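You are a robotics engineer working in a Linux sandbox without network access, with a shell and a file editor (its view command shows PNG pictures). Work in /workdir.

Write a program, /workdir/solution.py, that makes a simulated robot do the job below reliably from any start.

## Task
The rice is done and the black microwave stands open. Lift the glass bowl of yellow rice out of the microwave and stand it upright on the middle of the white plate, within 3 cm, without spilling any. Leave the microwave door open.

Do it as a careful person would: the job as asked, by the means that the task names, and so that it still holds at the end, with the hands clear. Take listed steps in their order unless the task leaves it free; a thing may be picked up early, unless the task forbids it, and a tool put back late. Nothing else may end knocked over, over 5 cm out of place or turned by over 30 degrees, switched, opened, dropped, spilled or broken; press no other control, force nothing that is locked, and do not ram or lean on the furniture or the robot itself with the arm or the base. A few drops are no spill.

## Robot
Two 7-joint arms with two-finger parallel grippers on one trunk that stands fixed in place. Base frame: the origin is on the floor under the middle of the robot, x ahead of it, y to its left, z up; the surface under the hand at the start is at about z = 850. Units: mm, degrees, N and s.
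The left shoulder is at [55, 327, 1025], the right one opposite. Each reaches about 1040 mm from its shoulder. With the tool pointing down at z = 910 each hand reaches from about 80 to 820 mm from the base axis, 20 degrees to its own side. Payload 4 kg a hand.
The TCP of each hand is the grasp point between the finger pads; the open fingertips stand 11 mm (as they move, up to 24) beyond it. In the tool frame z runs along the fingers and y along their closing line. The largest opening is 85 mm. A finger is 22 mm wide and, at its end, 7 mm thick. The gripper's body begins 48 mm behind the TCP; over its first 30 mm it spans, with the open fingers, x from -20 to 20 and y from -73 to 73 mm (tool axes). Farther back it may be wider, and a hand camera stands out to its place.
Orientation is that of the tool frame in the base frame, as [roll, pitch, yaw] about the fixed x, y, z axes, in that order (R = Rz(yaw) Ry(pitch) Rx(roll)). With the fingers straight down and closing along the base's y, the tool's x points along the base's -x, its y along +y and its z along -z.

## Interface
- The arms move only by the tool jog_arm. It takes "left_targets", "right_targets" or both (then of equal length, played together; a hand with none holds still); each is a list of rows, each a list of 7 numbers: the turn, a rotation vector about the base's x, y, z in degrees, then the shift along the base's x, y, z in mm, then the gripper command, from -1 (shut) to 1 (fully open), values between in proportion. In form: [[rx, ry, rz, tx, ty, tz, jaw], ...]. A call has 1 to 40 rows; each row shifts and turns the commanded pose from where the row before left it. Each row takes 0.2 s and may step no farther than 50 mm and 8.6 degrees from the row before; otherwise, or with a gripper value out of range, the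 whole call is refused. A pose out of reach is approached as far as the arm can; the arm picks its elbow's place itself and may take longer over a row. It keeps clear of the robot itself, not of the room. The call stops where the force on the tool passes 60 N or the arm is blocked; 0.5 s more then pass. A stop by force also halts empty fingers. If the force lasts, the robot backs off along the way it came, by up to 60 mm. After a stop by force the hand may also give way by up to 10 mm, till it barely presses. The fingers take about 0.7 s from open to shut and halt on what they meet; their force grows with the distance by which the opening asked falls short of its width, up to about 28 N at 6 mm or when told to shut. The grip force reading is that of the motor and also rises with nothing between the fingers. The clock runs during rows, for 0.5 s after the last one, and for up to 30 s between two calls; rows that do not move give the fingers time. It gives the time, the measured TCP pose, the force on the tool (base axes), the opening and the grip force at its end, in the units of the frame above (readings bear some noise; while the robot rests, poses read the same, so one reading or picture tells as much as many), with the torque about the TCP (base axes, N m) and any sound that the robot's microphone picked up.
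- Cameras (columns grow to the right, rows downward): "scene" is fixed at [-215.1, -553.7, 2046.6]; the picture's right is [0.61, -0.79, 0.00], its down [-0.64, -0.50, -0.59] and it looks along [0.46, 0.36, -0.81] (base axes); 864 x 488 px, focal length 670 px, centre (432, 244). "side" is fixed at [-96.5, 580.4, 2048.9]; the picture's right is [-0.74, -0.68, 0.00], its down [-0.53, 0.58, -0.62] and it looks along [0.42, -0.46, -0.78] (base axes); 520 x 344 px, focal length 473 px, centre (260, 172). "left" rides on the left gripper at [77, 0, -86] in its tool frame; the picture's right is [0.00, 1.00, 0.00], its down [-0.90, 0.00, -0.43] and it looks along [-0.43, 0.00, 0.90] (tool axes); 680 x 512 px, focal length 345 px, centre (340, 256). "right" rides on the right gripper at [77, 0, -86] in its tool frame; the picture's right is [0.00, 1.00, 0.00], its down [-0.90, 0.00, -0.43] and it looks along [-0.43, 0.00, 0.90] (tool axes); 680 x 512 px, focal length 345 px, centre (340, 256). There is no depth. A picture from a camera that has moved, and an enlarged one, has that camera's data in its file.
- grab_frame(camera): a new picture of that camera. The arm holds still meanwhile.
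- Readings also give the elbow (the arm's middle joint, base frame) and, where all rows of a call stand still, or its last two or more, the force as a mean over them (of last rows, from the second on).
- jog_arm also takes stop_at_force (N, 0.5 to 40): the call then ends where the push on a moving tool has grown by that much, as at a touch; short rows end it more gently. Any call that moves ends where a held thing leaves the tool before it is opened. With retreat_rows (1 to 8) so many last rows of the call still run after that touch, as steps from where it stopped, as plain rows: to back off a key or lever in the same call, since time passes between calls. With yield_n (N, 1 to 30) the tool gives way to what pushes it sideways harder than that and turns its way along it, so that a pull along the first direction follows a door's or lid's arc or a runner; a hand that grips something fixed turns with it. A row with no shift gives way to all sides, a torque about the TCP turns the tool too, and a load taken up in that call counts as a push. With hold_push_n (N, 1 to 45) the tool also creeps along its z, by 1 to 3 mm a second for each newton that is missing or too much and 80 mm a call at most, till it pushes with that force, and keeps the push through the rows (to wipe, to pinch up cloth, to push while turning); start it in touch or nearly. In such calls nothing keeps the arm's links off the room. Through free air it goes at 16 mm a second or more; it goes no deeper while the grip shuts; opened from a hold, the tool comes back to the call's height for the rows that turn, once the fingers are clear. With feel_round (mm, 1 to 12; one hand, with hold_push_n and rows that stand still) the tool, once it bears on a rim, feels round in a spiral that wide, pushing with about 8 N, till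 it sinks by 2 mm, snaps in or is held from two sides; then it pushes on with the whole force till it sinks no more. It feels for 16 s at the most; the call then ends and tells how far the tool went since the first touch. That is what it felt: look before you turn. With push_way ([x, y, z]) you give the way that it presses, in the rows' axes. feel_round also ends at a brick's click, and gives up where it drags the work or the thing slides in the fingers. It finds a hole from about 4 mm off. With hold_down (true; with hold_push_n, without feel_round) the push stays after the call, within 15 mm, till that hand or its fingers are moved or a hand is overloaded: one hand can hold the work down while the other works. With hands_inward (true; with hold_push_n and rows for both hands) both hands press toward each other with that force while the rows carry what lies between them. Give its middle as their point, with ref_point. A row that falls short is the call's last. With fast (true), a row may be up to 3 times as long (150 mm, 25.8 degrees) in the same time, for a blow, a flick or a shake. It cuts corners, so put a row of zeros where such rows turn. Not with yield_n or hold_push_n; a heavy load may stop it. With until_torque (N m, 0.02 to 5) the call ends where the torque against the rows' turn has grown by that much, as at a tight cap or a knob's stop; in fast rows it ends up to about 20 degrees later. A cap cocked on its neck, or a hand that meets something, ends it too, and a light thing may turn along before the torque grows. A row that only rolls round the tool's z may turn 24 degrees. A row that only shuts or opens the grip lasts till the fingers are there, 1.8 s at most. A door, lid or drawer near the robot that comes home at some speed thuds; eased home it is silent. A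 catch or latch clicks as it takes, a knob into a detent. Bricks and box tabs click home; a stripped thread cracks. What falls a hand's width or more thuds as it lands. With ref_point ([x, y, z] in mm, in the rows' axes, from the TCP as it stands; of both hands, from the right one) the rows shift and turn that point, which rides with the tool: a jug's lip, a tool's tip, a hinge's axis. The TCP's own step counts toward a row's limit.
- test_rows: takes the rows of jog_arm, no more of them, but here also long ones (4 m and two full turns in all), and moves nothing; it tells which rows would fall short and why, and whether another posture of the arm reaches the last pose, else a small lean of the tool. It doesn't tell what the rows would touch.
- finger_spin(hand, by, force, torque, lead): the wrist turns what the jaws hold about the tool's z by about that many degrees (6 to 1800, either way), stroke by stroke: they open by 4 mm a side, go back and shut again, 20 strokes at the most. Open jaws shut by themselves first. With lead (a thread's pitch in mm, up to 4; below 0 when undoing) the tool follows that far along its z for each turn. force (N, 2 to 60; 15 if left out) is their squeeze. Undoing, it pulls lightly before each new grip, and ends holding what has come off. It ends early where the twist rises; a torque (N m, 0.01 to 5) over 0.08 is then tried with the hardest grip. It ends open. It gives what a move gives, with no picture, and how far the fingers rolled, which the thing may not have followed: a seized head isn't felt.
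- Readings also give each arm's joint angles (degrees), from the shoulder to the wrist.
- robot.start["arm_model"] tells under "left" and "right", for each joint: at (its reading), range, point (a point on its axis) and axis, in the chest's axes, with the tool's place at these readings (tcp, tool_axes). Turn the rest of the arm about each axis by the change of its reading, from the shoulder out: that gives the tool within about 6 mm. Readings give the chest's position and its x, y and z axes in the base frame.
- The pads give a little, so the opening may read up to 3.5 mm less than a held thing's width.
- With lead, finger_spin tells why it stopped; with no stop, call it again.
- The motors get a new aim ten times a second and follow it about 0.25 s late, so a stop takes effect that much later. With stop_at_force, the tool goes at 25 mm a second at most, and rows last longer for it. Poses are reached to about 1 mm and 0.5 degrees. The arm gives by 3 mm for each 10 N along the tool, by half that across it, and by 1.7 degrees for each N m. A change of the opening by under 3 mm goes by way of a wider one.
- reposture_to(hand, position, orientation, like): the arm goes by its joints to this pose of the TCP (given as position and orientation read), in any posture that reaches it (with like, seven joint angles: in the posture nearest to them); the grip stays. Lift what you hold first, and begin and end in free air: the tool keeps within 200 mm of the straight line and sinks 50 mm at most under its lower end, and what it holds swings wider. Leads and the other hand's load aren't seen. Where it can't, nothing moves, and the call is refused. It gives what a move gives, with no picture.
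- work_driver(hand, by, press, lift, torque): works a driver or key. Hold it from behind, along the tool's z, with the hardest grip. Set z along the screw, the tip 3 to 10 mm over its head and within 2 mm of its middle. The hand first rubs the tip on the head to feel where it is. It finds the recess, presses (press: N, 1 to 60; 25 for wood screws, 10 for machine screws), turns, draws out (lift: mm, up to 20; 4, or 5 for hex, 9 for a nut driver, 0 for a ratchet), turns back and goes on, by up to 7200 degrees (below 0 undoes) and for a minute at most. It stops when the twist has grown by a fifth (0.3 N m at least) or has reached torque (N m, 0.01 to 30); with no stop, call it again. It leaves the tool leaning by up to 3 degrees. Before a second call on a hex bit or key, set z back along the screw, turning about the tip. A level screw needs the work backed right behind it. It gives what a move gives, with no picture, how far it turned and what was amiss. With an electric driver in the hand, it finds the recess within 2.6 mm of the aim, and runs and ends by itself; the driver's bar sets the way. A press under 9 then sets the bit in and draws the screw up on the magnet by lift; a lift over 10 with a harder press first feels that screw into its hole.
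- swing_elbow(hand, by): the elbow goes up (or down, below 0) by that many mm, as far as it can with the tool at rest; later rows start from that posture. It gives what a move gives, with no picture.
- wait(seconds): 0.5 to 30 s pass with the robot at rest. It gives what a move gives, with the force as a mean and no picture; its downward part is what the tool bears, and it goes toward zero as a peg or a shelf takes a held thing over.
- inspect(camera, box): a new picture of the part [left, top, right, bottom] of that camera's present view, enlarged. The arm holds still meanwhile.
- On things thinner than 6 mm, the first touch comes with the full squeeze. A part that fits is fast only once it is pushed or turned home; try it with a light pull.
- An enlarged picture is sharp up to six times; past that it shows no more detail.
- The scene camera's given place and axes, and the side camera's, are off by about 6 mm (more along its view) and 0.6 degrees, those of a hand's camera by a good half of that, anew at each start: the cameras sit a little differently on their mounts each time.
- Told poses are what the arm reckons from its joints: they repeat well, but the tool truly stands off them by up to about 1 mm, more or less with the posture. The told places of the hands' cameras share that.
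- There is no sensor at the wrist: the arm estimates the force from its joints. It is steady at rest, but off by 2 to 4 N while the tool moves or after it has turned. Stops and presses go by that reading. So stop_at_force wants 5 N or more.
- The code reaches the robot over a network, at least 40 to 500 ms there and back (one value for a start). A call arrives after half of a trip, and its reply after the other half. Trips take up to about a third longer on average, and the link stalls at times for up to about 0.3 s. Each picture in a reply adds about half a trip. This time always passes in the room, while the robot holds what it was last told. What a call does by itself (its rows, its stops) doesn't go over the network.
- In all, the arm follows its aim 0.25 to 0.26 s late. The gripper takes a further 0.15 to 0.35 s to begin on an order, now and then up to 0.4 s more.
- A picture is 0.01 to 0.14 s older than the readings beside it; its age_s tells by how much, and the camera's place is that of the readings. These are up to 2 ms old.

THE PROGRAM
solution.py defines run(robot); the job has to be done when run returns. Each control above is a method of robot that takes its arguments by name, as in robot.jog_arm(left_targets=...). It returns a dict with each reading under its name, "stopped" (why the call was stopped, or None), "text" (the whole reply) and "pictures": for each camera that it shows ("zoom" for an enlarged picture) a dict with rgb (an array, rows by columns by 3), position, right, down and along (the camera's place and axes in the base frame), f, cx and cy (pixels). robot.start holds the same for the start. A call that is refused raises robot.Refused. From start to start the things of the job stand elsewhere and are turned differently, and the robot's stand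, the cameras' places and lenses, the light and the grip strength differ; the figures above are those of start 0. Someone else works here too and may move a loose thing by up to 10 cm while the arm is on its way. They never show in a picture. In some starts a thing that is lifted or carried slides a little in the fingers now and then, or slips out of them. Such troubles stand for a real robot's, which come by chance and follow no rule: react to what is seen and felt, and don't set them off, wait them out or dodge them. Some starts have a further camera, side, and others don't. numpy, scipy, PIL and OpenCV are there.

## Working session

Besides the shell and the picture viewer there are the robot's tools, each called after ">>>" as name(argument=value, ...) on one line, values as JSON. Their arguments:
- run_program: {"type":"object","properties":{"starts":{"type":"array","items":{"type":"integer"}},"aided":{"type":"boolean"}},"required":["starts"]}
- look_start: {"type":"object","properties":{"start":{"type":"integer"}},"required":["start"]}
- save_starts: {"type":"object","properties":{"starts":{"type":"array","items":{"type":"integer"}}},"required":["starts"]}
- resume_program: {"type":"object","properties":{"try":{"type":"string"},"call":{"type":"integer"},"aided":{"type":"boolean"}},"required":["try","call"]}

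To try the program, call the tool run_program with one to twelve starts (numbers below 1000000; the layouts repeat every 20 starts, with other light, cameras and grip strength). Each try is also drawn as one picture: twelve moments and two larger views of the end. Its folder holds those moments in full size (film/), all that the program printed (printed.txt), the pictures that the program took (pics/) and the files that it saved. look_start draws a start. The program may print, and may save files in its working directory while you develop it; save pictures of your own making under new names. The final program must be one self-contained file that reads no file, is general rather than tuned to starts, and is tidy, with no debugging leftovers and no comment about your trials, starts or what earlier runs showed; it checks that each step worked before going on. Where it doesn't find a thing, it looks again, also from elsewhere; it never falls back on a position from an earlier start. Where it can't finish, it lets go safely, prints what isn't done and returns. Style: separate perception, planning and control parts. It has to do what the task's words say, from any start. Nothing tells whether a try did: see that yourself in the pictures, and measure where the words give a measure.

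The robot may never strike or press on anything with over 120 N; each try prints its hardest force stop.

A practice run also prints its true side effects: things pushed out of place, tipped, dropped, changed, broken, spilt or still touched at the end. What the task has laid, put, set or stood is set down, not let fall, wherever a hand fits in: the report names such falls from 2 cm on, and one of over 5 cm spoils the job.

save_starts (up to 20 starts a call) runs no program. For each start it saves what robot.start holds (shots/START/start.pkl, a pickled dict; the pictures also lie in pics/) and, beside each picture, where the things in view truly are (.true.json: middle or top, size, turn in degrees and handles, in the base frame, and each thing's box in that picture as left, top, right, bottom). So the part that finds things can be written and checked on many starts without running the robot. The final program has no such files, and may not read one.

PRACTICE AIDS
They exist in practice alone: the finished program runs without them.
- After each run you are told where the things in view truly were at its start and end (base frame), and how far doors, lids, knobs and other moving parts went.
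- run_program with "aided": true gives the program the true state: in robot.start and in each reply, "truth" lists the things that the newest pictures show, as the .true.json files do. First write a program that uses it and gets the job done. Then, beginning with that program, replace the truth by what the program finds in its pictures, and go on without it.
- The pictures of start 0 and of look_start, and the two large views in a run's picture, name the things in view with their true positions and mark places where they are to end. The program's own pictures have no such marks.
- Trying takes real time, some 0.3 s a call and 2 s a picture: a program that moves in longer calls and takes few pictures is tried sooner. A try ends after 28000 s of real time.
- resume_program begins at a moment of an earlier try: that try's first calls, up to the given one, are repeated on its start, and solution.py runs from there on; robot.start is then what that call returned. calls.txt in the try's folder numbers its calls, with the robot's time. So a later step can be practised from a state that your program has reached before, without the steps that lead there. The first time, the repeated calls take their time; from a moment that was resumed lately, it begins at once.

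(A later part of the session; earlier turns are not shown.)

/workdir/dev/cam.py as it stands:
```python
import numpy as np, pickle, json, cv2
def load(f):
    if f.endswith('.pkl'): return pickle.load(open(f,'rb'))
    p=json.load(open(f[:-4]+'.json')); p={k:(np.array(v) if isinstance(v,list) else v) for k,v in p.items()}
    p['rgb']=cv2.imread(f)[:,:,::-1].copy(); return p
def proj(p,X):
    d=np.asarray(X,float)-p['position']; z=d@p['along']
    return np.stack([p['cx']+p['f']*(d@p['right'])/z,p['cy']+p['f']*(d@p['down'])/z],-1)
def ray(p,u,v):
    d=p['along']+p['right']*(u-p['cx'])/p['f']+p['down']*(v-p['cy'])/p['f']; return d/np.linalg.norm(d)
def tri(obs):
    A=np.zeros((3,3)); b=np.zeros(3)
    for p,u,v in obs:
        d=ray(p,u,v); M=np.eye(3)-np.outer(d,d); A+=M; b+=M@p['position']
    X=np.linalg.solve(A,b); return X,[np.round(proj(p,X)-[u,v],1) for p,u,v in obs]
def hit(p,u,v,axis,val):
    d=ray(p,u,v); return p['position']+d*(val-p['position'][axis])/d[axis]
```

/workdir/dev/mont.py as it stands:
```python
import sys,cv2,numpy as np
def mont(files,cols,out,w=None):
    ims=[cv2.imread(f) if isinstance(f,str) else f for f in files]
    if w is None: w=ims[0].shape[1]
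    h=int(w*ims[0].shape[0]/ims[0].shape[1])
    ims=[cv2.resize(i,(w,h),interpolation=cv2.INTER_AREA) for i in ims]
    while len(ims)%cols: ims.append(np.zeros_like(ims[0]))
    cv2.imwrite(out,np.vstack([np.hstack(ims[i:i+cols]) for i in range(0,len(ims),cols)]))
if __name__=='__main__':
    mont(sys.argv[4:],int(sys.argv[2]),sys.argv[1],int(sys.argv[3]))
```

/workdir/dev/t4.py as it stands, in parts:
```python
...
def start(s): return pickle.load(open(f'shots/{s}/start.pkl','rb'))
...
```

```bash
cd /workdir; ls runs | tail -15; cat runs/023_start64/calls.txt; cat runs/023_start64/printed.txt; ls runs/023_start64 runs/023_start64/film; wc -l dev/src/*.py
```

```text
021_start13
021_start15
022_start0
022_start10
022_start15
023_start60
023_start61
023_start62
023_start63
023_start64
023_start65
023_start66
023_start67
023_start68
023_start69
1 1.9 s reposture_to
2 3.6 s reposture_to
3 5.7 s reposture_to
4 7.8 s reposture_to
5 9.9 s reposture_to
6 11.1 s reposture_to
Not done: the bowl does not stand on the middle of the plate (the right arm did not reach its first view).
runs/023_start64:
calls.txt
film
film.png
pics
printed.txt
solution.py

runs/023_start64/film:
00_0s.png
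01_0s.png
02_6s.png
03_6s.png
04_6s.png
05_6s.png
06_11s.png
07_11s.png
08_11s.png
09_11s.png
10_11s.png
11_11s.png
  103 dev/src/a_head.py
  290 dev/src/b_see.py
  201 dev/src/c_plan.py
  277 dev/src/c_plan2.py
   82 dev/src/d_control.py
  245 dev/src/e_job.py
   59 dev/src/x_collect.py
   28 dev/src/x_drop.py
   36 dev/src/x_log.py
   39 dev/src/x_move.py
   13 dev/src/x_probe.py
   15 dev/src/x_resume.py
 1388 total
```

View /workdir/runs/023_start64/film.png

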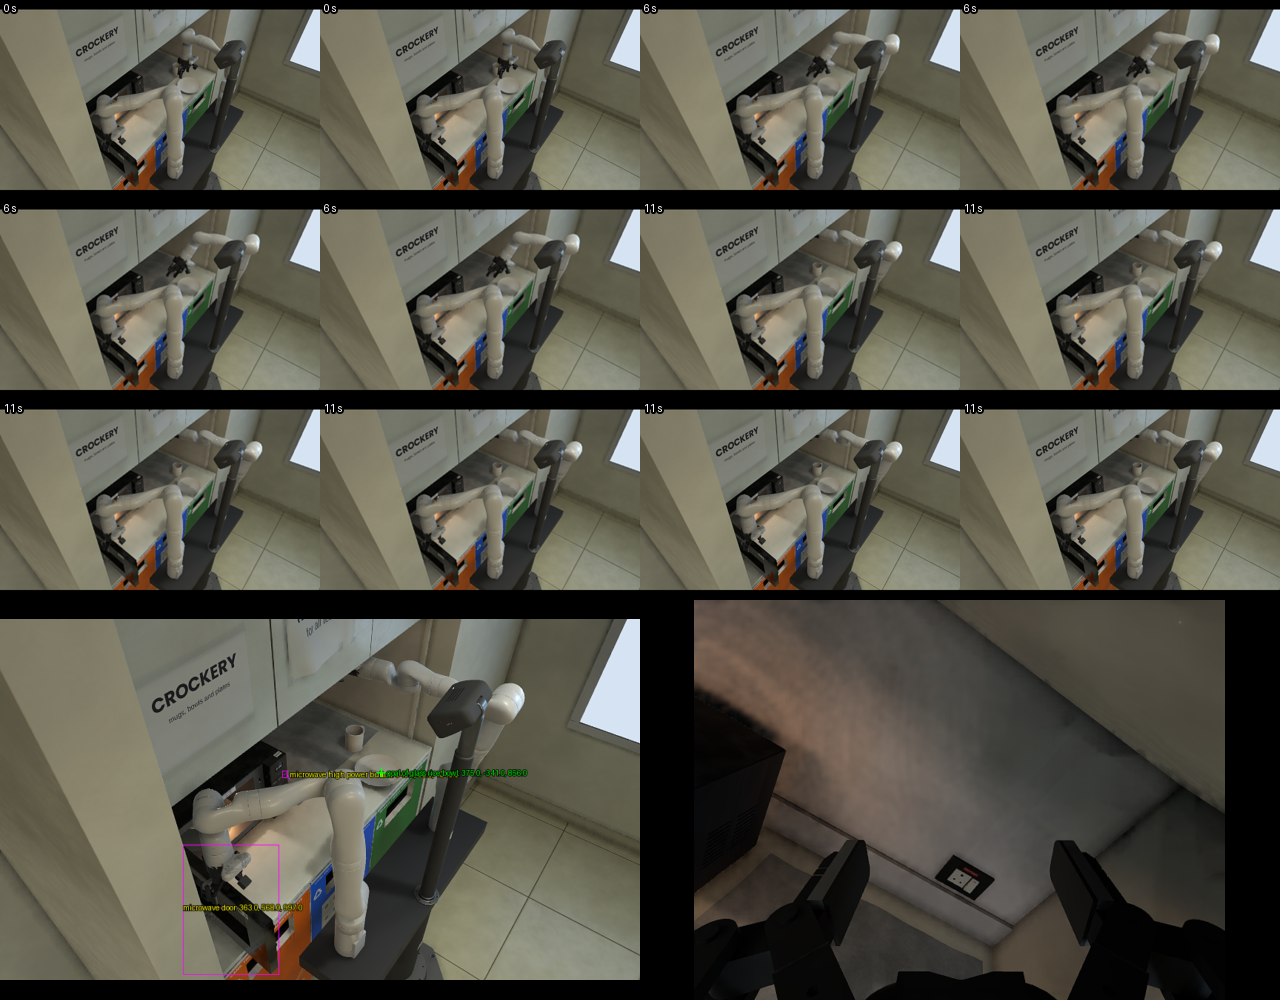

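```bash
cd /workdir; cat dev/src/c_plan.py
```

```text
# ======================================================================================
# Planning: arm model, clearances, grasps and paths
# ======================================================================================

class ArmModel:
    """Kinematics of one arm, and balls that cover its links and its hand."""

    LEVER = 300.0               # mm of shift that count as much as a radian of turn

    def __init__(self, start, side):
        model = start["arm_model"][side]
        self.home = np.array(model["at"])
        self.limits = np.array(model["range"])
        self.points = np.array(model["point"]) + start["chest position"]
        self.axes = unit(np.array(model["axis"]))
        self.tool = (np.array(start[side + "_position"]),
                     Rotation.from_euler("xyz", start[side + "_orientation"], True).as_matrix())
        self.shoulder = at_height(self.points[0], self.points[1][2])

    def chain(self, joints):
        """Tool pose, and a point and the direction of each joint's axis."""
        rotation, shift, points, axes = np.eye(3), np.zeros(3), [], []
        for point, axis, angle in zip(self.points, self.axes, joints - self.home):
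            points.append(rotation @ point + shift)
            axes.append(rotation @ axis)
            rotation = rotation @ turn(axis, angle)
            shift = points[-1] - rotation @ point
        pose = (rotation @ self.tool[0] + shift, rotation @ self.tool[1])
        return pose, np.array(points), np.array(axes)

    def pose(self, joints):
        return self.chain(joints)[0]

    def jacobian(self, joints):
        pose, points, axes = self.chain(joints)
        return pose, np.vstack([np.cross(axes, pose[0] - points).T / self.LEVER, axes.T])

    def solve(self, joints, target):
        """Joints for a pose by the least motion, as the controller finds them; None if none."""
        for _ in range(40):
            (position, rotation), jacobian = self.jacobian(joints)
            error = np.r_[(target[0] - position) / self.LEVER,
                          np.radians(turn_between(rotation, target[1]))]
            if np.abs(error).max() < 1e-3:
                return joints
            step = jacobian.T @ np.linalg.solve(jacobian @ jacobian.T + 1e-4 * np.eye(6), error)
            joints = joints + np.degrees(step * min(1.0, 0.3 / np.abs(step).max()))
        return None

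    def follow(self, joints, path):
        """Postures along a path of poses; None if a part of it is out of reach."""
        postures, last = [], self.pose(joints)
        for pose in path:
            for target in between(last, pose, 20, 5):
                joints = self.solve(joints, target)
                if joints is None:
                    return None
                postures.append(joints)
            last = pose
        return postures

    def raise_elbow(self, joints):
        """Postures that set the upper arm nearly upright while the tool stays in place."""
        postures, target = [], self.pose(joints)
        while abs(joints[1]) > 10:
            idle = np.linalg.svd(self.jacobian(joints)[1])[2][-1]
            better = self.solve(joints - 5 * np.sign(idle[1] * joints[1]) * idle, target)
            if better is None or abs(better[1]) > abs(joints[1]) - 0.25:
                break
            joints = better
            postures.append(joints)
        return postures

    def joint_margin(self, postures):
        """Least distance from a joint's limit, or (at half) from the straight, singular wrist."""
        postures = np.asarray(postures)
        return float(min((postures - self.limits[:, 0]).min(), (self.limits[:, 1] - postures).min(),
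                         np.abs(postures[:, 5]).min() / 2))

    def balls(self, joints, gap):
        """Rows of x, y, z, radius for the upper arm, the forearm and the hand."""
        pose, points, _ = self.chain(joints)
        links = [np.c_[np.linspace(points[1], points[3], 9)[1:], np.full(8, 58.0)],
                 np.c_[np.linspace(points[3], points[5], 8)[1:], np.full(7, 50.0)]]
        return np.vstack(links + [place(hand_balls(gap), pose)])


def place(balls, pose):
    return np.c_[balls[:, :3] @ pose[1].T + pose[0], balls[:, 3]]


def hand_balls(gap):
    """Rows of x, y, z, radius in the tool frame that mark the outline of the hand."""
    half = [(-55, 17, -87, 0), (-55, 17, -123, 0),                          # connector box
            (90, 16, -88, 0), (100, 16, -107, 0), (77, 16, -119, 0),        # hand camera
            (70, 35, -161, 13)]                                             # wrist sensor
    for x in (-1, 1):
        half += [(PAD_HALF_WIDTH * x, gap / 2 + 7, PAD_TIP, 0),
                 (14 * x, gap / 2 + 22, -25, 0), (15 * x, 64 + gap / 10, -72, 0)]
    half = np.array(half, float)
    wrist = [(0, 0, z, 38) for z in range(-130, -310, -10)]
    return np.vstack([half, half * (1, -1, 1, 1), wrist])


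def box_distance(points, boxes):
    """Signed distance of each point from the nearest of the boxes (low and high corner)."""
    outside = np.maximum(boxes[:, :3] - points[:, None], points[:, None] - boxes[:, 3:])
    signed = np.linalg.norm(np.maximum(outside, 0), axis=2) + np.minimum(outside.max(axis=2), 0)
    return signed.min(axis=1)


def ball_clearance(balls, others):
    gaps = np.linalg.norm(balls[:, None, :3] - others[:, :3], axis=2)
    return float((gaps - balls[:, 3:] - others[:, 3]).min())


class Kitchen:
    """The microwave and the alcove round it, measured from the middle of the turntable."""

    MOUTH_X, BACK_X, HALF_WIDTH, SILL_Z, CEILING_Z = -161.0, 155.0, 170.0, 891.0, 1099.0
    PANEL_X, PANEL_LEFT_Y, PANEL_RIGHT_Y, HINGE_Y = -198.0, -214.0, -307.0, 198.0
    EDGE_X, RIGHT_WALL_Y, LEFT_WALL_Y = -480.0, -980.0, 368.0
    TURNTABLE_RADIUS, TURNTABLE_LIP_Z = 144.0, 919.0
    TURNTABLE_FRONT = (-78.0, -18.0, TURNTABLE_Z)
    LANE_X = -300.0             # the free strip of counter in front of the microwave
    BOXES = np.array([
        (EDGE_X, RIGHT_WALL_Y, 0, 200, LEFT_WALL_Y, COUNTER_Z),
        (MOUTH_X, PANEL_RIGHT_Y, COUNTER_Z, 177, 210, SILL_Z),
        (MOUTH_X, PANEL_RIGHT_Y, CEILING_Z, 177, 210, DOOR_TOP_Z),
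        (MOUTH_X, HALF_WIDTH, COUNTER_Z, 177, 210, DOOR_TOP_Z),
        (MOUTH_X, PANEL_RIGHT_Y, COUNTER_Z, 177, -HALF_WIDTH, DOOR_TOP_Z),
        (BACK_X, PANEL_RIGHT_Y, COUNTER_Z, 177, 210, DOOR_TOP_Z),
        (PANEL_X, PANEL_RIGHT_Y, COUNTER_Z, MOUTH_X, PANEL_LEFT_Y, DOOR_TOP_Z),
        (-330, HINGE_Y, COUNTER_Z, MOUTH_X, 300, DOOR_TOP_Z),               # open door
        (-460, HINGE_Y + 12, COUNTER_Z, -330, 300, DOOR_TOP_Z),
        (-598, HINGE_Y + 22, COUNTER_Z, -460, 300, DOOR_TOP_Z),
        (-374, RIGHT_WALL_Y, 1450, 200, LEFT_WALL_Y, 2400),                 # wall cupboards
        (-515, LEFT_WALL_Y, 0, 200, 530, 2400),
        (-515, -1200, 0, 200, RIGHT_WALL_Y, 2400)])
    MAST = np.array([(-90.0, -40, 700, -5, 40, 1600), (-70, -75, 1435, 55, 75, 1570)])

    def __init__(self, frame):
        self.frame = frame

    def clearance(self, balls):
        points = self.frame.from_base(balls[:, :3])
        radius = np.hypot(points[:, 0], points[:, 1])
        top = np.interp(radius, (110, 135), (TURNTABLE_Z, self.TURNTABLE_LIP_Z))
        beyond = np.c_[radius - self.TURNTABLE_RADIUS, points[:, 2] - top]
        turntable = np.linalg.norm(np.maximum(beyond, 0), axis=1) + np.minimum(beyond.max(axis=1), 0)
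        nearest = np.min([turntable, box_distance(points, self.BOXES),
                          box_distance(balls[:, :3], self.MAST)], axis=0)
        return float((nearest - balls[:, 3]).min())

    def inside(self, point):
        """Whether a point lies in the microwave's cavity, seen from above."""
        x, y, _ = self.frame.from_base(point)
        return self.MOUTH_X < x < self.BACK_X and abs(y) < self.HALF_WIDTH

    def support(self, point, plate):
        """Height of what a bowl would stand on at a point; None where it cannot stand."""
        x, y, _ = self.frame.from_base(point)
        if self.inside(point):
            return TURNTABLE_Z if np.hypot(x, y) < self.TURNTABLE_RADIUS - 20 else None
        if plate is not None and flat_distance(point, plate) < PLATE_RADIUS:
            return PLATE_WELL_Z
        beside = y < self.PANEL_RIGHT_Y or x < self.MOUTH_X
        on_counter = self.EDGE_X < x < self.BACK_X and self.RIGHT_WALL_Y < y < self.HINGE_Y
        return COUNTER_Z if beside and on_counter else None


READY_JOINTS = {"left": np.array([55.0, -3, -3, 113, 37, 70, 83]),      # looks at the microwave
                "right": np.array([-20.0, -15, 0, 113, 0, 78, -130])}   # looks at the counter
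LOOKOUTS = [(np.array([400.0, 180, 1070]), pointing(20, 38)),           # for the left hand
            (np.array([385.0, 180, 1085]), pointing(40, 42)),
            (np.array([385.0, 150, 1085]), pointing(5, 45))]


def plan_getting_ready(arm, joints, side):
    """Postures that draw a downward hand back to the robot, then turn it to its first view.

    Nothing has been seen yet, so the hand keeps to the space next to the robot, and a hand
    that is up at the door's height passes over the door.
    """
    (x, y, z), rotation = arm.pose(joints)
    if z < DOOR_TOP_Z - 50:
        stops = [(330, 200, 1010)] if side == "left" else [(330, -380, 1040)]
    elif side == "left":
        over_door = max(z, DOOR_TOP_Z + 65)
        stops = [(250, y, over_door), (250, 150, over_door)]
    else:
        stops = [(260, y, z)]
    postures = [joints]
    for stop in stops:
        for target in between(arm.pose(postures[-1]), (np.array(stop, float), rotation), 20, 5):
            postures += arm.follow(postures[-1], [target]) or []
            postures += arm.raise_elbow(postures[-1])[:3]
    postures = [np.r_[posture[:6], joints[6]] for posture in postures]
    return postures + list(np.linspace(postures[-1], READY_JOINTS[side], 40)[1:])
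```

>>> save_starts(starts=[64,60,61,62,63,65,66,67,68,69,40,41,42,43,44,45,46,47,48,49])

```text
shots/64: start.pkl, pics/000_scene.true.json, pics/000_right.true.json, pics/000_left.true.json, pics/000_side.true.json
shots/60: start.pkl, pics/000_scene.true.json, pics/000_right.true.json, pics/000_left.true.json
shots/61: start.pkl, pics/000_scene.true.json, pics/000_right.true.json, pics/000_left.true.json
shots/62: start.pkl, pics/000_scene.true.json, pics/000_right.true.json, pics/000_left.true.json, pics/000_side.true.json
shots/63: start.pkl, pics/000_scene.true.json, pics/000_right.true.json, pics/000_left.true.json, pics/000_side.true.json
shots/65: start.pkl, pics/000_scene.true.json, pics/000_right.true.json, pics/000_left.true.json, pics/000_side.true.json
shots/66: start.pkl, pics/000_scene.true.json, pics/000_right.true.json, pics/000_left.true.json
shots/67: start.pkl, pics/000_scene.true.json, pics/000_right.true.json, pics/000_left.true.json, pics/000_side.true.json
shots/68: start.pkl, pics/000_scene.true.json, pics/000_right.true.json, pics/000_left.true.json, pics/000_side.true.json
shots/69: start.pkl, pics/000_scene.true.json, pics/000_right.true.json, pics/000_left.true.json
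shots/40: start.pkl, pics/000_scene.true.json, pics/000_right.true.json, pics/000_left.true.json
shots/41: start.pkl, pics/000_scene.true.json, pics/000_right.true.json, pics/000_left.true.json
shots/42: start.pkl, pics/000_scene.true.json, pics/000_right.true.json, pics/000_left.true.json
shots/43: start.pkl, pics/000_scene.true.json, pics/000_right.true.json, pics/000_left.true.json, pics/000_side.true.json
shots/44: start.pkl, pics/000_scene.true.json, pics/000_right.true.json, pics/000_left.true.json
shots/45: start.pkl, pics/000_scene.true.json, pics/000_right.true.json, pics/000_left.true.json
shots/46: start.pkl, pics/000_scene.true.json, pics/000_right.true.json, pics/000_left.true.json, pics/000_side.true.json
shots/47: start.pkl, pics/000_scene.true.json, pics/000_right.true.json, pics/000_left.true.json, pics/000_side.true.json
shots/48: start.pkl, pics/000_scene.true.json, pics/000_right.true.json, pics/000_left.true.json, pics/000_side.true.json
shots/49: start.pkl, pics/000_scene.true.json, pics/000_right.true.json, pics/000_left.true.json
```

```bash
cd /workdir; cat dev/src/a_head.py dev/src/d_control.py dev/src/e_job.py
```

```text
"""Take the glass bowl of rice out of the open microwave and stand it on the plate.

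The bowl is wider than the gripper, so the left hand pinches its wall, one finger inside
and one outside. The right hand only serves as a camera that watches the plate.
Units: mm, degrees, N; base frame unless said otherwise.
"""
import contextlib
import itertools

import cv2
import numpy as np
from scipy import ndimage, optimize
from scipy.spatial.transform import Rotation

# ======================================================================================
# Sizes of the things, and small geometry helpers
# ======================================================================================

COUNTER_Z = 850.0
TURNTABLE_Z = 908.0
DOOR_TOP_Z = 1130.0

PLATE_RADIUS = 99.5
PLATE_RIM_Z = COUNTER_Z + 20
PLATE_WELL_Z = COUNTER_Z + 6

BOWL_HEIGHT = 57.0
BOWL_WALL_RADIUS = 58.0         # middle of the wall, at the rim
BOWL_RADIUS = 62.0              # over the rolled lip
RICE_HEIGHT = 11.0              # middle of the heap above the bowl's foot
RICE_RADIUS = 40.2

PAD_TIP, PAD_HALF_WIDTH, PAD_LENGTH = 23.0, 11.0, 38.0
FULL_GAP = 85.0
HAND_CAMERA = np.array([77.0, 0.0, -86.0])      # place and right, down, along in the tool frame
HAND_CAMERA_AXES = np.array([(0, 1, 0), (-0.9028, 0, -0.4301), (-0.4301, 0, 0.9028)])

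UP = np.array([0.0, 0.0, 1.0])
TOOL_DOWN = np.diag([-1.0, 1.0, -1.0])


def unit(v):
    return v / np.linalg.norm(v, axis=-1, keepdims=True)


def turn(axis, degrees):
    """Rotation matrix about a unit axis."""
    x, y, z = axis
    cross = np.array([[0, -z, y], [z, 0, -x], [-y, x, 0]])
    angle = np.radians(degrees)
    return np.eye(3) + np.sin(angle) * cross + (1 - np.cos(angle)) * cross @ cross


def turn_between(start, end):
    """Rotation vector, in degrees, from one orientation to another."""
    return Rotation.from_matrix(end @ start.T).as_rotvec(degrees=True)


def level(heading):
    """Horizontal unit vector with this heading."""
    return np.array([np.cos(np.radians(heading)), np.sin(np.radians(heading)), 0.0])


def bearing(v):
    return float(np.degrees(np.arctan2(v[1], v[0])))


def at_height(p, z):
    return np.array([p[0], p[1], z], float)


def flat_distance(a, b):
    return float(np.hypot(a[0] - b[0], a[1] - b[1]))


def pointing(heading, dip):
    """Tool orientation that points along a heading, dipped, with the camera underneath."""
    return turn(UP, heading) @ turn((0, 1, 0), dip - 90) @ TOOL_DOWN


def between(start, end, step, step_turn):
    """Evenly spaced poses (position, orientation) after start, up to and with end."""
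    shift, spin = end[0] - start[0], turn_between(start[1], end[1])
    count = int(np.ceil(max(np.linalg.norm(shift) / step, np.linalg.norm(spin) / step_turn, 1)))
    return [(start[0] + part * shift,
             Rotation.from_rotvec(part * spin, degrees=True).as_matrix() @ start[1])
            for part in np.arange(1, count + 1) / count]


class Frame:
    """A place on the floor plan with a heading; heights are those of the base frame."""

    def __init__(self, x, y, heading=0.0):
        self.origin = np.array([x, y, 0.0])
        self.heading = float(heading)
        self.axes = turn(UP, heading)

    def to_base(self, points):
        return np.asarray(points, float) @ self.axes.T + self.origin

    def from_base(self, points):
        return (np.asarray(points, float) - self.origin) @ self.axes



# ======================================================================================
# Control: moving the arms and taking pictures
# ======================================================================================

class Trouble(Exception):
    """A step has failed in a way that the job cannot go on from."""


class Body:
    """The robot's controls, and its latest readings."""

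    def __init__(self, robot):
        self.robot = robot
        self.reading = robot.start
        self.jaw = {"left": 1.0, "right": 1.0}
        self.camera_shift = {}

    def pose(self, side):
        rotation = Rotation.from_euler("xyz", self.reading[side + "_orientation"], True)
        return np.array(self.reading[side + "_position"]), rotation.as_matrix()

    def joints(self):
        return {side: np.array(self.reading[side + "_joint angles"]) for side in self.jaw}

    def gap(self, side="left"):
        return self.reading[side + "_finger_gap"]

    def picture(self, camera):
        data = self.robot.grab_frame(camera=camera)["pictures"][camera]
        if camera not in self.jaw:
            return Picture(data)
        if camera not in self.camera_shift and self.gap(camera) > FULL_GAP - 1:
            self.camera_shift[camera] = find_camera_shift(data)
        return Picture(data, self.gap(camera), self.camera_shift.get(camera, np.zeros(3)))

    def play(self, side, rows, **options):
        """Sends rows; tells whether all of them ran."""
        for first in range(0, len(rows), 40):
            self.reading = self.robot.jog_arm(**{side + "_targets": rows[first:first + 40]}, **options)
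            if self.reading["stopped"]:
                return False
        return True

    def move(self, side, path, step=30.0, step_turn=5.0, **options):
        """Moves a hand through poses; tells whether it came to the last one."""
        rows, last = [], self.pose(side)
        for pose in path:
            for target in between(last, pose, step, step_turn):
                rows.append([*turn_between(last[1], target[1]).tolist(),
                             *(target[0] - last[0]).tolist(), self.jaw[side]])
                last = target
        return self.play(side, rows, **options) and self.is_at(side, last)

    def is_at(self, side, pose):
        position, rotation = self.pose(side)
        return (np.linalg.norm(position - pose[0]) < 6
                and np.linalg.norm(turn_between(rotation, pose[1])) < 3)

    def set_gap(self, side, gap):
        self.jaw[side] = 2 * gap / FULL_GAP - 1
        self.play(side, [[0.0] * 6 + [self.jaw[side]]] * 4)

    def follow_postures(self, side, model, postures):
        """Moves an arm by its joints, in stretches short enough to keep to the postures."""
        last = postures[0]
        for index, posture in enumerate(postures, 1):
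            far = np.abs(posture - last) >= (18, 12, 18, 15, 25, 25, 45)
            if not far.any() and index < len(postures):
                continue
            position, rotation = model.pose(posture)
            try:
                self.reading = self.robot.reposture_to(
                    hand=side, position=position.tolist(), like=posture.tolist(),
                    orientation=Rotation.from_matrix(rotation).as_euler("xyz", True).tolist())
            except self.robot.Refused:
                continue
            if self.reading["stopped"]:
                return False
            last = posture
        return self.is_at(side, model.pose(postures[-1]))


# ======================================================================================
# The job: looking, picking, carrying and setting down
# ======================================================================================

class Job:
    """The steps of the task. Each one checks its result, and the next looks afresh."""

    ATTEMPTS = 14
    CENTRED = 14.0              # measured distance from the plate's middle that is accepted

    def __init__(self, robot):
        self.body = Body(robot)
        self.models = {side: ArmModel(robot.start, side) for side in ("left", "right")}
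        self.kitchen = self.planner = self.plate = self.pick = None
        self.grip = None        # how the hand holds the bowl, while it does
        self.firm_gap = 0.0     # the fingers' gap when they took it
        self.sag = 0.0          # how far it has slid down since

    def run(self):
        self.get_ready()
        self.survey_microwave()
        self.search_plate()
        self.body.set_gap("left", Planner.OPEN_GAP)
        expected = at_height(self.kitchen.frame.origin, TURNTABLE_Z)
        for _ in range(self.ATTEMPTS):
            self.watch_plate()
            expected = self.search_bowl(expected)
            if flat_distance(expected, self.plate) < self.CENTRED:
                return flat_distance(expected, self.plate)
            if self.pick_up(expected):
                self.carry()
                expected = self.let_go()
        raise Trouble("the bowl would not stay in the fingers or in place")

    # ---- looking ---------------------------------------------------------------------

    def get_ready(self):
        for side in ("right", "left"):
            postures = plan_getting_ready(self.models[side], self.body.joints()[side], side)
            if not self.body.follow_postures(side, self.models[side], postures):
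                raise Trouble(f"the {side} arm did not reach its first view")

    def survey_microwave(self):
        pictures = [self.body.picture("left")]
        for lookout in LOOKOUTS:
            self.go("left", [lookout])
            pictures.append(self.body.picture("left"))
            frame = find_microwave(pictures[-2:]) or find_microwave(pictures[-1:])
            if frame:
                self.kitchen = Kitchen(frame)
                self.planner = Planner(self.models, self.kitchen)
                return
        raise Trouble("the microwave was not found")

    def search_plate(self):
        """Looks over the counter until the plate shows, and aims the right camera at it."""
        spots = [(-310, -540), (-300, -740), (-320, -380), (-120, -600), (-310, -540)]
        for spot in self.kitchen.frame.to_base([(x, y, PLATE_RIM_Z) for x, y in spots]):
            way = self.planner.counter_view("right", self.body.joints(), spot)
            if way:
                self.go("right", way)
            for camera in ("right", "scene"):
                seen = find_plate(self.body.picture(camera), spot, 240)
                if seen and self.aim_at_plate(seen[0]):
                    return
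        raise Trouble("the plate was not found")

    def aim_at_plate(self, place_seen):
        way = self.planner.plate_view(self.body.joints(), place_seen)
        if way:
            self.go("right", way)
        seen = find_plate(self.body.picture("right"), place_seen, 120)
        if seen is None or seen[1] < 0.8:
            return False
        self.plate = seen[0]
        return True

    def watch_plate(self):
        """Brings the plate's place up to date; tells whether it is still where it was."""
        picture, before = self.body.picture("right"), self.plate
        seen = find_plate(picture, before, 12) or find_plate(picture, before, 150)
        if seen and flat_distance(seen[0], before) < 20:
            self.plate = seen[0]
        elif not (seen and self.aim_at_plate(seen[0])):
            self.search_plate()
        return flat_distance(self.plate, before) < 8

    def see_bowl(self, camera):
        return find_bowl(self.body.picture(camera), self.kitchen, self.plate)

    def search_bowl(self, expected):
        """The bowl's foot: from where the hands are, else from views of the likely places."""
        over_plate = flat_distance(expected, self.plate) < PLATE_RADIUS
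        for camera in ("right", "left") if over_plate else ("left", "right"):
            foot = self.see_bowl(camera)
            if foot is not None:
                return foot
        spots = [(-280, -60, COUNTER_Z), (0, 0, TURNTABLE_Z), (-320, -300, COUNTER_Z)]
        for spot in [expected, *self.kitchen.frame.to_base(spots), self.plate]:
            way = self.planner.bowl_view(self.body.joints(), spot)
            if way:
                self.go("left", way)
                foot = self.see_bowl("left")
                if foot is not None:
                    return foot
        raise Trouble("the bowl was not found standing upright")

    # ---- handling --------------------------------------------------------------------

    def go(self, side, way):
        if not self.body.move(side, way):
            raise Trouble(f"the {side} arm was held up on its way")

    def pick_up(self, foot):
        """Closes in on the bowl and pinches its wall; tells whether the fingers have it."""
        for _ in range(3):
            pick = self.choose_pick(foot)
            self.go("left", pick.lead_in + pick.approach[:1])
            self.pick, foot = self.close_in(pick)
            if self.pick or foot is None:
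                break
        return self.pick is not None and self.pinch()

    def choose_pick(self, foot):
        """A look from afar may put the bowl too deep for any pick; the closer looks will tell."""
        for place_tried in (foot, foot - 20 * level(self.kitchen.frame.heading)):
            pick = self.planner.pick(self.body.joints(), place_tried, self.plate)
            if pick:
                return pick
        raise Trouble("the hand has no room to take the bowl")

    def close_in(self, pick):
        """Brings the open fingers round the wall, looking again at each stop.

        Gives the corrected pick (None if the hand had to back out) and the bowl's place, if known.
        """
        for stage, leeway in enumerate((40, 25, 15)):
            way_back = (pick.approach + pick.entry)[:stage][::-1]
            seen = self.see_bowl("left")
            if seen is None or np.linalg.norm(seen - pick.foot) > leeway:
                self.go("left", way_back)
                return None, seen
            pick = pick.moved_to(self.kitchen, seen)
            if not self.planner.can_finish(self.body.joints(), pick, stage, self.plate, 0):
                self.go("left", way_back)
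                return None, seen
            if stage == 0:
                arrived = self.body.move("left", pick.approach, step=20)
            else:
                way = pick.entry[:1] if stage == 1 else pick.entry
                arrived = self.body.move("left", way, step=8, step_turn=2, stop_at_force=10)
            if not arrived:
                self.go("left", (pick.approach + pick.entry)[:stage + 1][::-1])
                return None, None
        return pick, pick.foot

    def pinch(self):
        self.body.set_gap("left", 17)
        self.body.set_gap("left", 0)
        self.grip, self.firm_gap, self.sag = self.pick.grip, self.body.gap(), 0.0
        if 4 < self.firm_gap < 12:
            return True
        self.body.set_gap("left", Planner.OPEN_GAP)
        self.withdraw()
        return False

    def holds_firmly(self):
        """Whether the bowl still hangs as it was taken; notes how far it has slid."""
        if self.body.gap() < 2:
            return False
        foot = self.grip.foot(self.body.pose("left"))
        rice = find_held_rice(self.body.picture("left"), foot)
        if rice:
            self.sag = max(rice.sag(foot), 0.0)
        reserve = max(self.grip.depth, 18)      # the deeper the grip, the more it can afford to lose
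        return self.body.gap() > self.firm_gap - reserve / 15 and self.sag < reserve - 14

    def carry(self):
        """Takes the bowl toward the plate, as far as the grip stays sound."""
        for way, step in ((self.pick.lift, 6), (self.pick.exit, 20 if self.pick.draws else 30)):
            if way and not (self.body.move("left", way, step, 6) and self.holds_firmly()):
                return
        if self.pick.draws:
            return
        way = None
        for _ in range(20):
            if not self.watch_plate() or way is None:
                way = self.planner.carry(self.body.joints(), self.grip, self.plate)
            if not way:
                break
            # The last leg is the longest, so that the bowl never halts over the plate's rim.
            count = len(way) if len(way) <= 7 else min(4, len(way) - 7)
            leg, way = way[:count], way[count:]
            if not self.body.move("left", [(p + self.sag * UP, r) for p, r in leg], 20, 3):
                return
            foot = self.grip.foot(self.body.pose("left"))
            if not self.holds_firmly() and flat_distance(foot, self.plate) > PLATE_RADIUS + BOWL_RADIUS:
                return
        if way is not None:
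            self.centre_over_plate()

    def centre_over_plate(self):
        position, rotation = self.body.pose("left")
        foot = self.grip.foot((position, rotation)) - self.sag * UP
        seen = find_rim(self.body.picture("right"), foot)
        shift = at_height(self.plate - (foot if seen is None else seen), 0)
        self.body.move("left", [(position + shift, rotation)], 10)

    def let_go(self):
        """Lowers the bowl till it stands, opens and withdraws; tells where it should be."""
        position, rotation = self.body.pose("left")
        foot = self.grip.foot((position, rotation))
        support = self.kitchen.support(foot, self.plate) or COUNTER_Z
        if self.body.gap() > 2:
            standing = position[2] - (foot[2] - self.sag - support)
            if position[2] > standing + 16:
                self.body.move("left", [(at_height(position, standing + 12), rotation)], 8)
            below = (at_height(position, standing - 10), rotation)
            for _ in range(3):
                self.body.move("left", [below], 2, stop_at_force=6)
                if self.body.pose("left")[0][2] < standing + 4:
                    break
            self.body.set_gap("left", Planner.OPEN_GAP)
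        self.withdraw()
        self.body.set_gap("left", Planner.OPEN_GAP)
        return at_height(foot, support)

    def withdraw(self):
        grip, self.grip = self.grip, None
        way = self.planner.withdrawal(self.body.joints(), grip)
        if not self.body.move("left", way, step=14, step_turn=3):
            raise Trouble("the hand was held up as it left the bowl")


def run(robot):
    job = Job(robot)
    try:
        print(f"Done: the bowl stands on the plate, {job.run():.0f} mm from its middle.")
    except (Trouble, robot.Refused) as trouble:
        print(f"Not done: the bowl does not stand on the middle of the plate ({trouble}).")
        if job.grip:
            with contextlib.suppress(Trouble, robot.Refused):
                job.let_go()
```

```bash
cd /workdir; sed -n 1,40p dev/sim.py; grep -n "BOWL" dev/overlay.py | head; cat > dev/ready_list.py <<'E'
import pickle,glob,sys,numpy as np
np.set_printoptions(precision=0,suppress=True,linewidth=200)
for d in sorted(glob.glob('shots/*'),key=lambda s:int(s.split('/')[1])):
    s=pickle.load(open(d+'/start.pkl','rb'))
    print(d[6:].rjust(3),'L',np.array(s['left_position']),np.array(s['left_joint angles']),'R',np.array(s['right_position']),np.array(s['right_joint angles']))
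E
python3 dev/ready_list.py
```

```text
"""Kinematic dry run of Job with a fake world: python3 dev/sim.py mode first last"""
import sys,pickle,time,json,glob,numpy as np
sys.path.insert(0,'dev')
exec(''.join(open(f'dev/src/{n}.py').read() for n in 'a_head b_see c_plan c_plan2 d_control e_job'.split()))
from overlay import BOWL
np.set_printoptions(precision=0,suppress=True,linewidth=200)
def plate_of(s):
    for f in glob.glob(f'shots/{s}/pics/*.true.json'):
        for t in json.load(open(f))['things']:
            if t['name']=='side plate' and 'centre' in t: return at_height(t['centre'],856)
    return np.array([BOWL[s][0]-300,BOWL[s][1]-500,856.])
class FB(Body):
    def __init__(s,job): s.job=job; s.J={k:v.copy() for k,v in READY_JOINTS.items()}; s.g={'left':85,'right':85}; s.worst=(99,''); s.reading={'stopped':None}; s.jaw={'left':1,'right':1}
    def pose(s,side): return s.job.models[side].pose(s.J[side])
    def joints(s): return dict(s.J)
    def gap(s,side='left'): return s.g[side]
    def set_gap(s,side,g): s.g[side]=g if g else 6.8
    def move(s,side,path,step=30,step_turn=5,**o):
        if not path: return True
        j=s.job
        if o.get('stop_at_force')==6: path=[(path[0][0]+10*UP,path[0][1])]
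        r,J=j.planner.room(side,s.J,path,s.g[side])
        if r<s.worst[0]: s.worst=(r,sys._getframe(1).f_code.co_name+'/'+sys._getframe(2).f_code.co_name)
        if r==-np.inf: return False
        s.J=J
        if j.grip and s.g['left']<10: f=j.grip.foot(s.pose('left')); j.bowl=at_height(f,j.kitchen.support(f,j.plate) or 850)
        return True
class FJ(Job):
    def __init__(s,n,mode,rng):
        st=pickle.load(open(f'shots/{n}/start.pkl','rb')); s.models={h:ArmModel(st,h) for h in('left','right')}
        s.body=FB(s); s.kitchen=Kitchen(Frame(*BOWL[n])); s.planner=Planner(s.models,s.kitchen); s.grip=s.pick=None; s.sag=0; s.firm_gap=0
        s.true_plate=plate_of(n); s.bowl=np.array([*BOWL[n],908.]); s.mode=mode; s.rng=rng; s.log=[]; s.plate=None; s.looks=0; s.when=rng.integers(2,5); b=rng.normal(); s.bias=(b,-1+4*b,-3+7*b,8+8*b); s.backs=0
        if 'p' in mode:
            for _ in range(99):
                q=s.true_plate+rng.uniform(40,100)*level(rng.uniform(0,360)); X,Y,_=s.kitchen.frame.from_base(q)
                if X>-400 and (Y<-410 or X<-300) and np.hypot(X+188,Y+780)>150: s.true_plate=q; break
        if 'b' in mode: s.bowl=s.bowl+rng.uniform(30,80)*level(rng.uniform(0,360))
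    def get_ready(s): pass
    def survey_microwave(s): s.body.move('left',LOOKOUTS[:1])
    def search_plate(s):
4:BOWL={0:(689,293),1:(689,293),2:(739,243),3:(889,193),4:(739,343),5:(889,193),6:(789,193),7:(689,243),8:(739,243),9:(889,193),10:(789,293),11:(889,193),12:(689,193),13:(889,193),14:(789,193),15:(789,193),16:(839,243),17:(789,293),18:(789,243),19:(689,293)}
20:    p['position']=p['position']-np.array([*BOWL[s],0])
  0 L [374. 335. 983.] [-119.  -38.  -78.  112.  -38.   80. -128.] R [ 499. -336.  984.] [  37.   28.   57.   94.  -24.   72. -155.]
  1 L [374. 335. 983.] [-122.  -45.  -73.  112.  -42.   86. -121.] R [ 499. -335.  983.] [-41.  36. -67.  91.  34.  76. 149.]
  2 L [498. 336. 983.] [-41.  37. -69.  91.  36.  76. 148.] R [ 499. -335.  983.] [-41.  36. -67.  91.  34.  76. 149.]
  3 L [ 424.  178. 1121.] [ -4.  14. -35.  80.   8.  89. 149.] R [ 337. -167. 1170.] [ 20.   2. -10.  82.   0.  96. 149.]
  4 L [ 306.  566. 1122.] [ -65.    5.  -23.   88.    2.   88. -138.] R [ 336. -169. 1121.] [ -86.  -32.  -69.   91.  -30.  100. -166.]
  5 L [ 436.  148. 1121.] [  8.  16. -26.  76.   7.  90. 148.] R [ 335. -173. 1175.] [ 25.   1.  -4.  82.   0.  97. 150.]
  6 L [ 346.  147. 1219.] [ 24.   5. -10.  69.   1. 106. 147.] R [ 351. -133. 1189.] [ 34.   6.  -0.  74.   0. 100. 146.]
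  7 L [374. 335. 983.] [-120.  -41.  -76.  112.  -40.   82. -125.] R [ 499. -335.  984.] [-41.  36. -66.  91.  34.  76. 149.]
  8 L [499. 336. 984.] [-40.  34. -63.  91.  32.  74. 151.] R [ 338. -164. 1120.] [ -86.  -33.  -70.   90.  -31.  101. -166.]
  9 L [ 420.  185. 1121.] [-21.  18. -61.  80.  16.  90. 142.] R [ 420. -189. 1156.] [ -5.  13. -35.  74.   7.  95. 152.]
 10 L [ 316.  569. 1202.] [ -14.    6.   34.   72.   -3.  103. -133.] R [ 354. -128. 1165.] [ 33.   6.  -2.  78.   0.  96. 146.]
 11 L [ 265.  614. 1203.] [ -31.    6.   27.   72.   -3.  103. -122.] R [ 383. -256. 1149.] [-52.  22. -93.  84.  22.  97. 142.]
 12 L [363. 258. 983.] [-104.  -37.  -78.  112.  -37.   79. -143.] R [ 499. -336.  984.] [  40.   30.   64.   94.  -28.   74. -151.]
 13 L [ 426.  173. 1120.] [  5.  13. -24.  79.   5.  89. 152.] R [ 425. -176. 1121.] [ -9.  16. -43.  79.  11.  90. 147.]
 14 L [ 351.  136. 1234.] [ 33.   7.  -0.  64.   0. 109. 146.] R [ 324. -192. 1229.] [ 35.  -1.   8.  74.   0. 107. 153.]
 15 L [ 359.  112. 1195.] [ 26.   9. -12.  70.   2. 102. 142.] R [ 315. -206. 1199.] [ 40.  -4.  13.  82.   1. 102. 153.]
 16 L [ 255.  621. 1121.] [ -59.    5.   -3.   88.    0.   87. -124.] R [ 420. -189. 1154.] [ 43.  10.  28.  76.  -4.  95. 164.]
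 17 L [ 328.  556. 1191.] [ -14.    5.   31.   75.   -3.  100. -136.] R [ 352. -133. 1210.] [ 30.   7.  -4.  69.   0. 104. 146.]
 18 L [ 353.  131. 1161.] [ 34.   6.  -0.  80.   0.  95. 146.] R [ 349. -141. 1247.] [ 26.   7.  -8.  62.   1. 111. 146.]
 19 L [373. 336. 983.] [110. -30.  84. 115.  32.  71. 142.] R [ 499. -335.  983.] [-44.  45. -81.  91.  45.  83. 140.]
 40 L [374. 336. 983.] [114. -43.  75. 115.  42.  81. 128.] R [ 500. -335.  983.] [  37.   28.   57.   94.  -24.   72. -155.]
 41 L [374. 336. 983.] [-118.  -32.  -83.  112.  -33.   75. -134.] R [ 499. -335.  983.] [-38.  32. -58.  91.  28.  73. 154.]
 42 L [499. 335. 983.] [-37.  32. -57.  91.  28.  72. 155.] R [ 312. -210. 1218.] [ 86.  -8.  51.  79.   6. 106. 146.]
 43 L [ 430.  162. 1120.] [ -5.  17. -41.  77.  11.  90. 145.] R [ 335. -171. 1202.] [ 31.   2.   1.  76.   0. 102. 150.]
 44 L [499. 335. 984.] [  37.   28.   57.   94.  -24.   72. -155.] R [ 499. -335.  984.] [-37.  32. -58.  91.  28.  73. 154.]
 45 L [ 354.  128. 1209.] [ 26.   7. -10.  69.   1. 104. 144.] R [ 435. -149. 1121.] [  1.  17. -35.  76.  10.  90. 145.]
 46 L [ 339.  163. 1223.] [ 30.   3.  -1.  71.   0. 106. 149.] R [ 338. -164. 1166.] [ 15.   2. -16.  82.   1.  96. 149.]
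 47 L [374. 336. 983.] [-122.  -45.  -72.  112.  -43.   86. -120.] R [ 499. -336.  983.] [-41.  36. -66.  91.  34.  76. 149.]
 48 L [499. 335. 984.] [  37.   28.   58.   94.  -25.   72. -155.] R [ 499. -335.  983.] [  42.   32.   68.   94.  -31.   75. -149.]
 49 L [ 257.  619. 1180.] [ -40.    5.   18.   77.   -2.   98. -122.] R [ 324. -191. 1212.] [ 40.  -1.  12.  77.   0. 104. 152.]
 60 L [374. 336. 983.] [113. -39.  78. 115.  39.  78. 132.] R [ 499. -335.  984.] [  40.   30.   64.   94.  -28.   74. -151.]
 61 L [374. 335. 984.] [-120.  -40.  -76.  112.  -39.   82. -125.] R [ 499. -335.  984.] [  40.   30.   64.   94.  -28.   74. -151.]
 62 L [498. 336. 983.] [-40.  36. -66.  91.  34.  75. 150.] R [ 499. -335.  984.] [-41.  36. -67.  91.  34.  76. 149.]
 63 L [ 260.  618. 1147.] [ -59.    5.   -4.   83.    0.   92. -125.] R [ 408. -212. 1155.] [-29.  16. -65.  77.  14.  96. 146.]
 64 L [ 316.  569. 1121.] [ -23.    5.   23.   88.   -2.   88. -134.] R [ 334. -171. 1121.] [-79. -20. -81.  91. 160. -93.  -2.]
 65 L [ 356.  121. 1169.] [ 32.   7.  -3.  76.   0.  96. 145.] R [ 334. -173. 1221.] [ 31.   2.   1.  72.   0. 106. 150.]
 66 L [ 360.  109. 1219.] [ 28.  10. -10.  64.   2. 106. 142.] R [ 325. -189. 1169.] [ 27.  -2.  -1.  86.   0.  96. 152.]
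 67 L [374. 335. 984.] [-118.  -35.  -81.  112.  -36.   77. -131.] R [ 499. -336.  984.] [  40.   30.   64.   94.  -28.   74. -151.]
 68 L [499. 336. 983.] [  46.   39.   81.   94.  -39.   81. -140.] R [ 337. -167. 1120.] [ -91.  -40.  -63.   90.  -36.  106. -158.]
 69 L [ 437.  142. 1121.] [  2.  18. -35.  75.  10.  90. 144.] R [ 345. -150. 1180.] [ 32.   4.   0.  78.   0.  98. 148.]
```

>>> save_starts(starts=[1000,1001,1002,1003,1004,1005,1006,1007,1008,1009,1010,1011,1012,1013,1014,1015,1016,1017,1018,1019])

```text
shots/1000: start.pkl, pics/000_scene.true.json, pics/000_right.true.json, pics/000_left.true.json
shots/1001: start.pkl, pics/000_scene.true.json, pics/000_right.true.json, pics/000_left.true.json, pics/000_side.true.json
shots/1002: start.pkl, pics/000_scene.true.json, pics/000_right.true.json, pics/000_left.true.json, pics/000_side.true.json
shots/1003: start.pkl, pics/000_scene.true.json, pics/000_right.true.json, pics/000_left.true.json
shots/1004: start.pkl, pics/000_scene.true.json, pics/000_right.true.json, pics/000_left.true.json, pics/000_side.true.json
shots/1005: start.pkl, pics/000_scene.true.json, pics/000_right.true.json, pics/000_left.true.json, pics/000_side.true.json
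shots/1006: start.pkl, pics/000_scene.true.json, pics/000_right.true.json, pics/000_left.true.json, pics/000_side.true.json
shots/1007: start.pkl, pics/000_scene.true.json, pics/000_right.true.json, pics/000_left.true.json
shots/1008: start.pkl, pics/000_scene.true.json, pics/000_right.true.json, pics/000_left.true.json, pics/000_side.true.json
shots/1009: start.pkl, pics/000_scene.true.json, pics/000_right.true.json, pics/000_left.true.json, pics/000_side.true.json
shots/1010: start.pkl, pics/000_scene.true.json, pics/000_right.true.json, pics/000_left.true.json
shots/1011: start.pkl, pics/000_scene.true.json, pics/000_right.true.json, pics/000_left.true.json
shots/1012: start.pkl, pics/000_scene.true.json, pics/000_right.true.json, pics/000_left.true.json, pics/000_side.true.json
shots/1013: start.pkl, pics/000_scene.true.json, pics/000_right.true.json, pics/000_left.true.json, pics/000_side.true.json
shots/1014: start.pkl, pics/000_scene.true.json, pics/000_right.true.json, pics/000_left.true.json, pics/000_side.true.json
shots/1015: start.pkl, pics/000_scene.true.json, pics/000_right.true.json, pics/000_left.true.json, pics/000_side.true.json
shots/1016: start.pkl, pics/000_scene.true.json, pics/000_right.true.json, pics/000_left.true.json, pics/000_side.true.json
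shots/1017: start.pkl, pics/000_scene.true.json, pics/000_right.true.json, pics/000_left.true.json, pics/000_side.true.json
shots/1018: start.pkl, pics/000_scene.true.json, pics/000_right.true.json, pics/000_left.true.json, pics/000_side.true.json
shots/1019: start.pkl, pics/000_scene.true.json, pics/000_right.true.json, pics/000_left.true.json
```

>>> save_starts(starts=[1020,1021,1022,1023,1024,1025,1026,1027,1028,1029,1030,1031,1032,1033,1034,1035,1036,1037,1038,1039])

```text
shots/1020: start.pkl, pics/000_scene.true.json, pics/000_right.true.json, pics/000_left.true.json, pics/000_side.true.json
shots/1021: start.pkl, pics/000_scene.true.json, pics/000_right.true.json, pics/000_left.true.json, pics/000_side.true.json
shots/1022: start.pkl, pics/000_scene.true.json, pics/000_right.true.json, pics/000_left.true.json
shots/1023: start.pkl, pics/000_scene.true.json, pics/000_right.true.json, pics/000_left.true.json
shots/1024: start.pkl, pics/000_scene.true.json, pics/000_right.true.json, pics/000_left.true.json
shots/1025: start.pkl, pics/000_scene.true.json, pics/000_right.true.json, pics/000_left.true.json, pics/000_side.true.json
shots/1026: start.pkl, pics/000_scene.true.json, pics/000_right.true.json, pics/000_left.true.json
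shots/1027: start.pkl, pics/000_scene.true.json, pics/000_right.true.json, pics/000_left.true.json
shots/1028: start.pkl, pics/000_scene.true.json, pics/000_right.true.json, pics/000_left.true.json
shots/1029: start.pkl, pics/000_scene.true.json, pics/000_right.true.json, pics/000_left.true.json, pics/000_side.true.json
shots/1030: start.pkl, pics/000_scene.true.json, pics/000_right.true.json, pics/000_left.true.json
shots/1031: start.pkl, pics/000_scene.true.json, pics/000_right.true.json, pics/000_left.true.json
shots/1032: start.pkl, pics/000_scene.true.json, pics/000_right.true.json, pics/000_left.true.json, pics/000_side.true.json
shots/1033: start.pkl, pics/000_scene.true.json, pics/000_right.true.json, pics/000_left.true.json, pics/000_side.true.json
shots/1034: start.pkl, pics/000_scene.true.json, pics/000_right.true.json, pics/000_left.true.json, pics/000_side.true.json
shots/1035: start.pkl, pics/000_scene.true.json, pics/000_right.true.json, pics/000_left.true.json, pics/000_side.true.json
shots/1036: start.pkl, pics/000_scene.true.json, pics/000_right.true.json, pics/000_left.true.json
shots/1037: start.pkl, pics/000_scene.true.json, pics/000_right.true.json, pics/000_left.true.json, pics/000_side.true.json
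shots/1038: start.pkl, pics/000_scene.true.json, pics/000_right.true.json, pics/000_left.true.json
shots/1039: start.pkl, pics/000_scene.true.json, pics/000_right.true.json, pics/000_left.true.json
```

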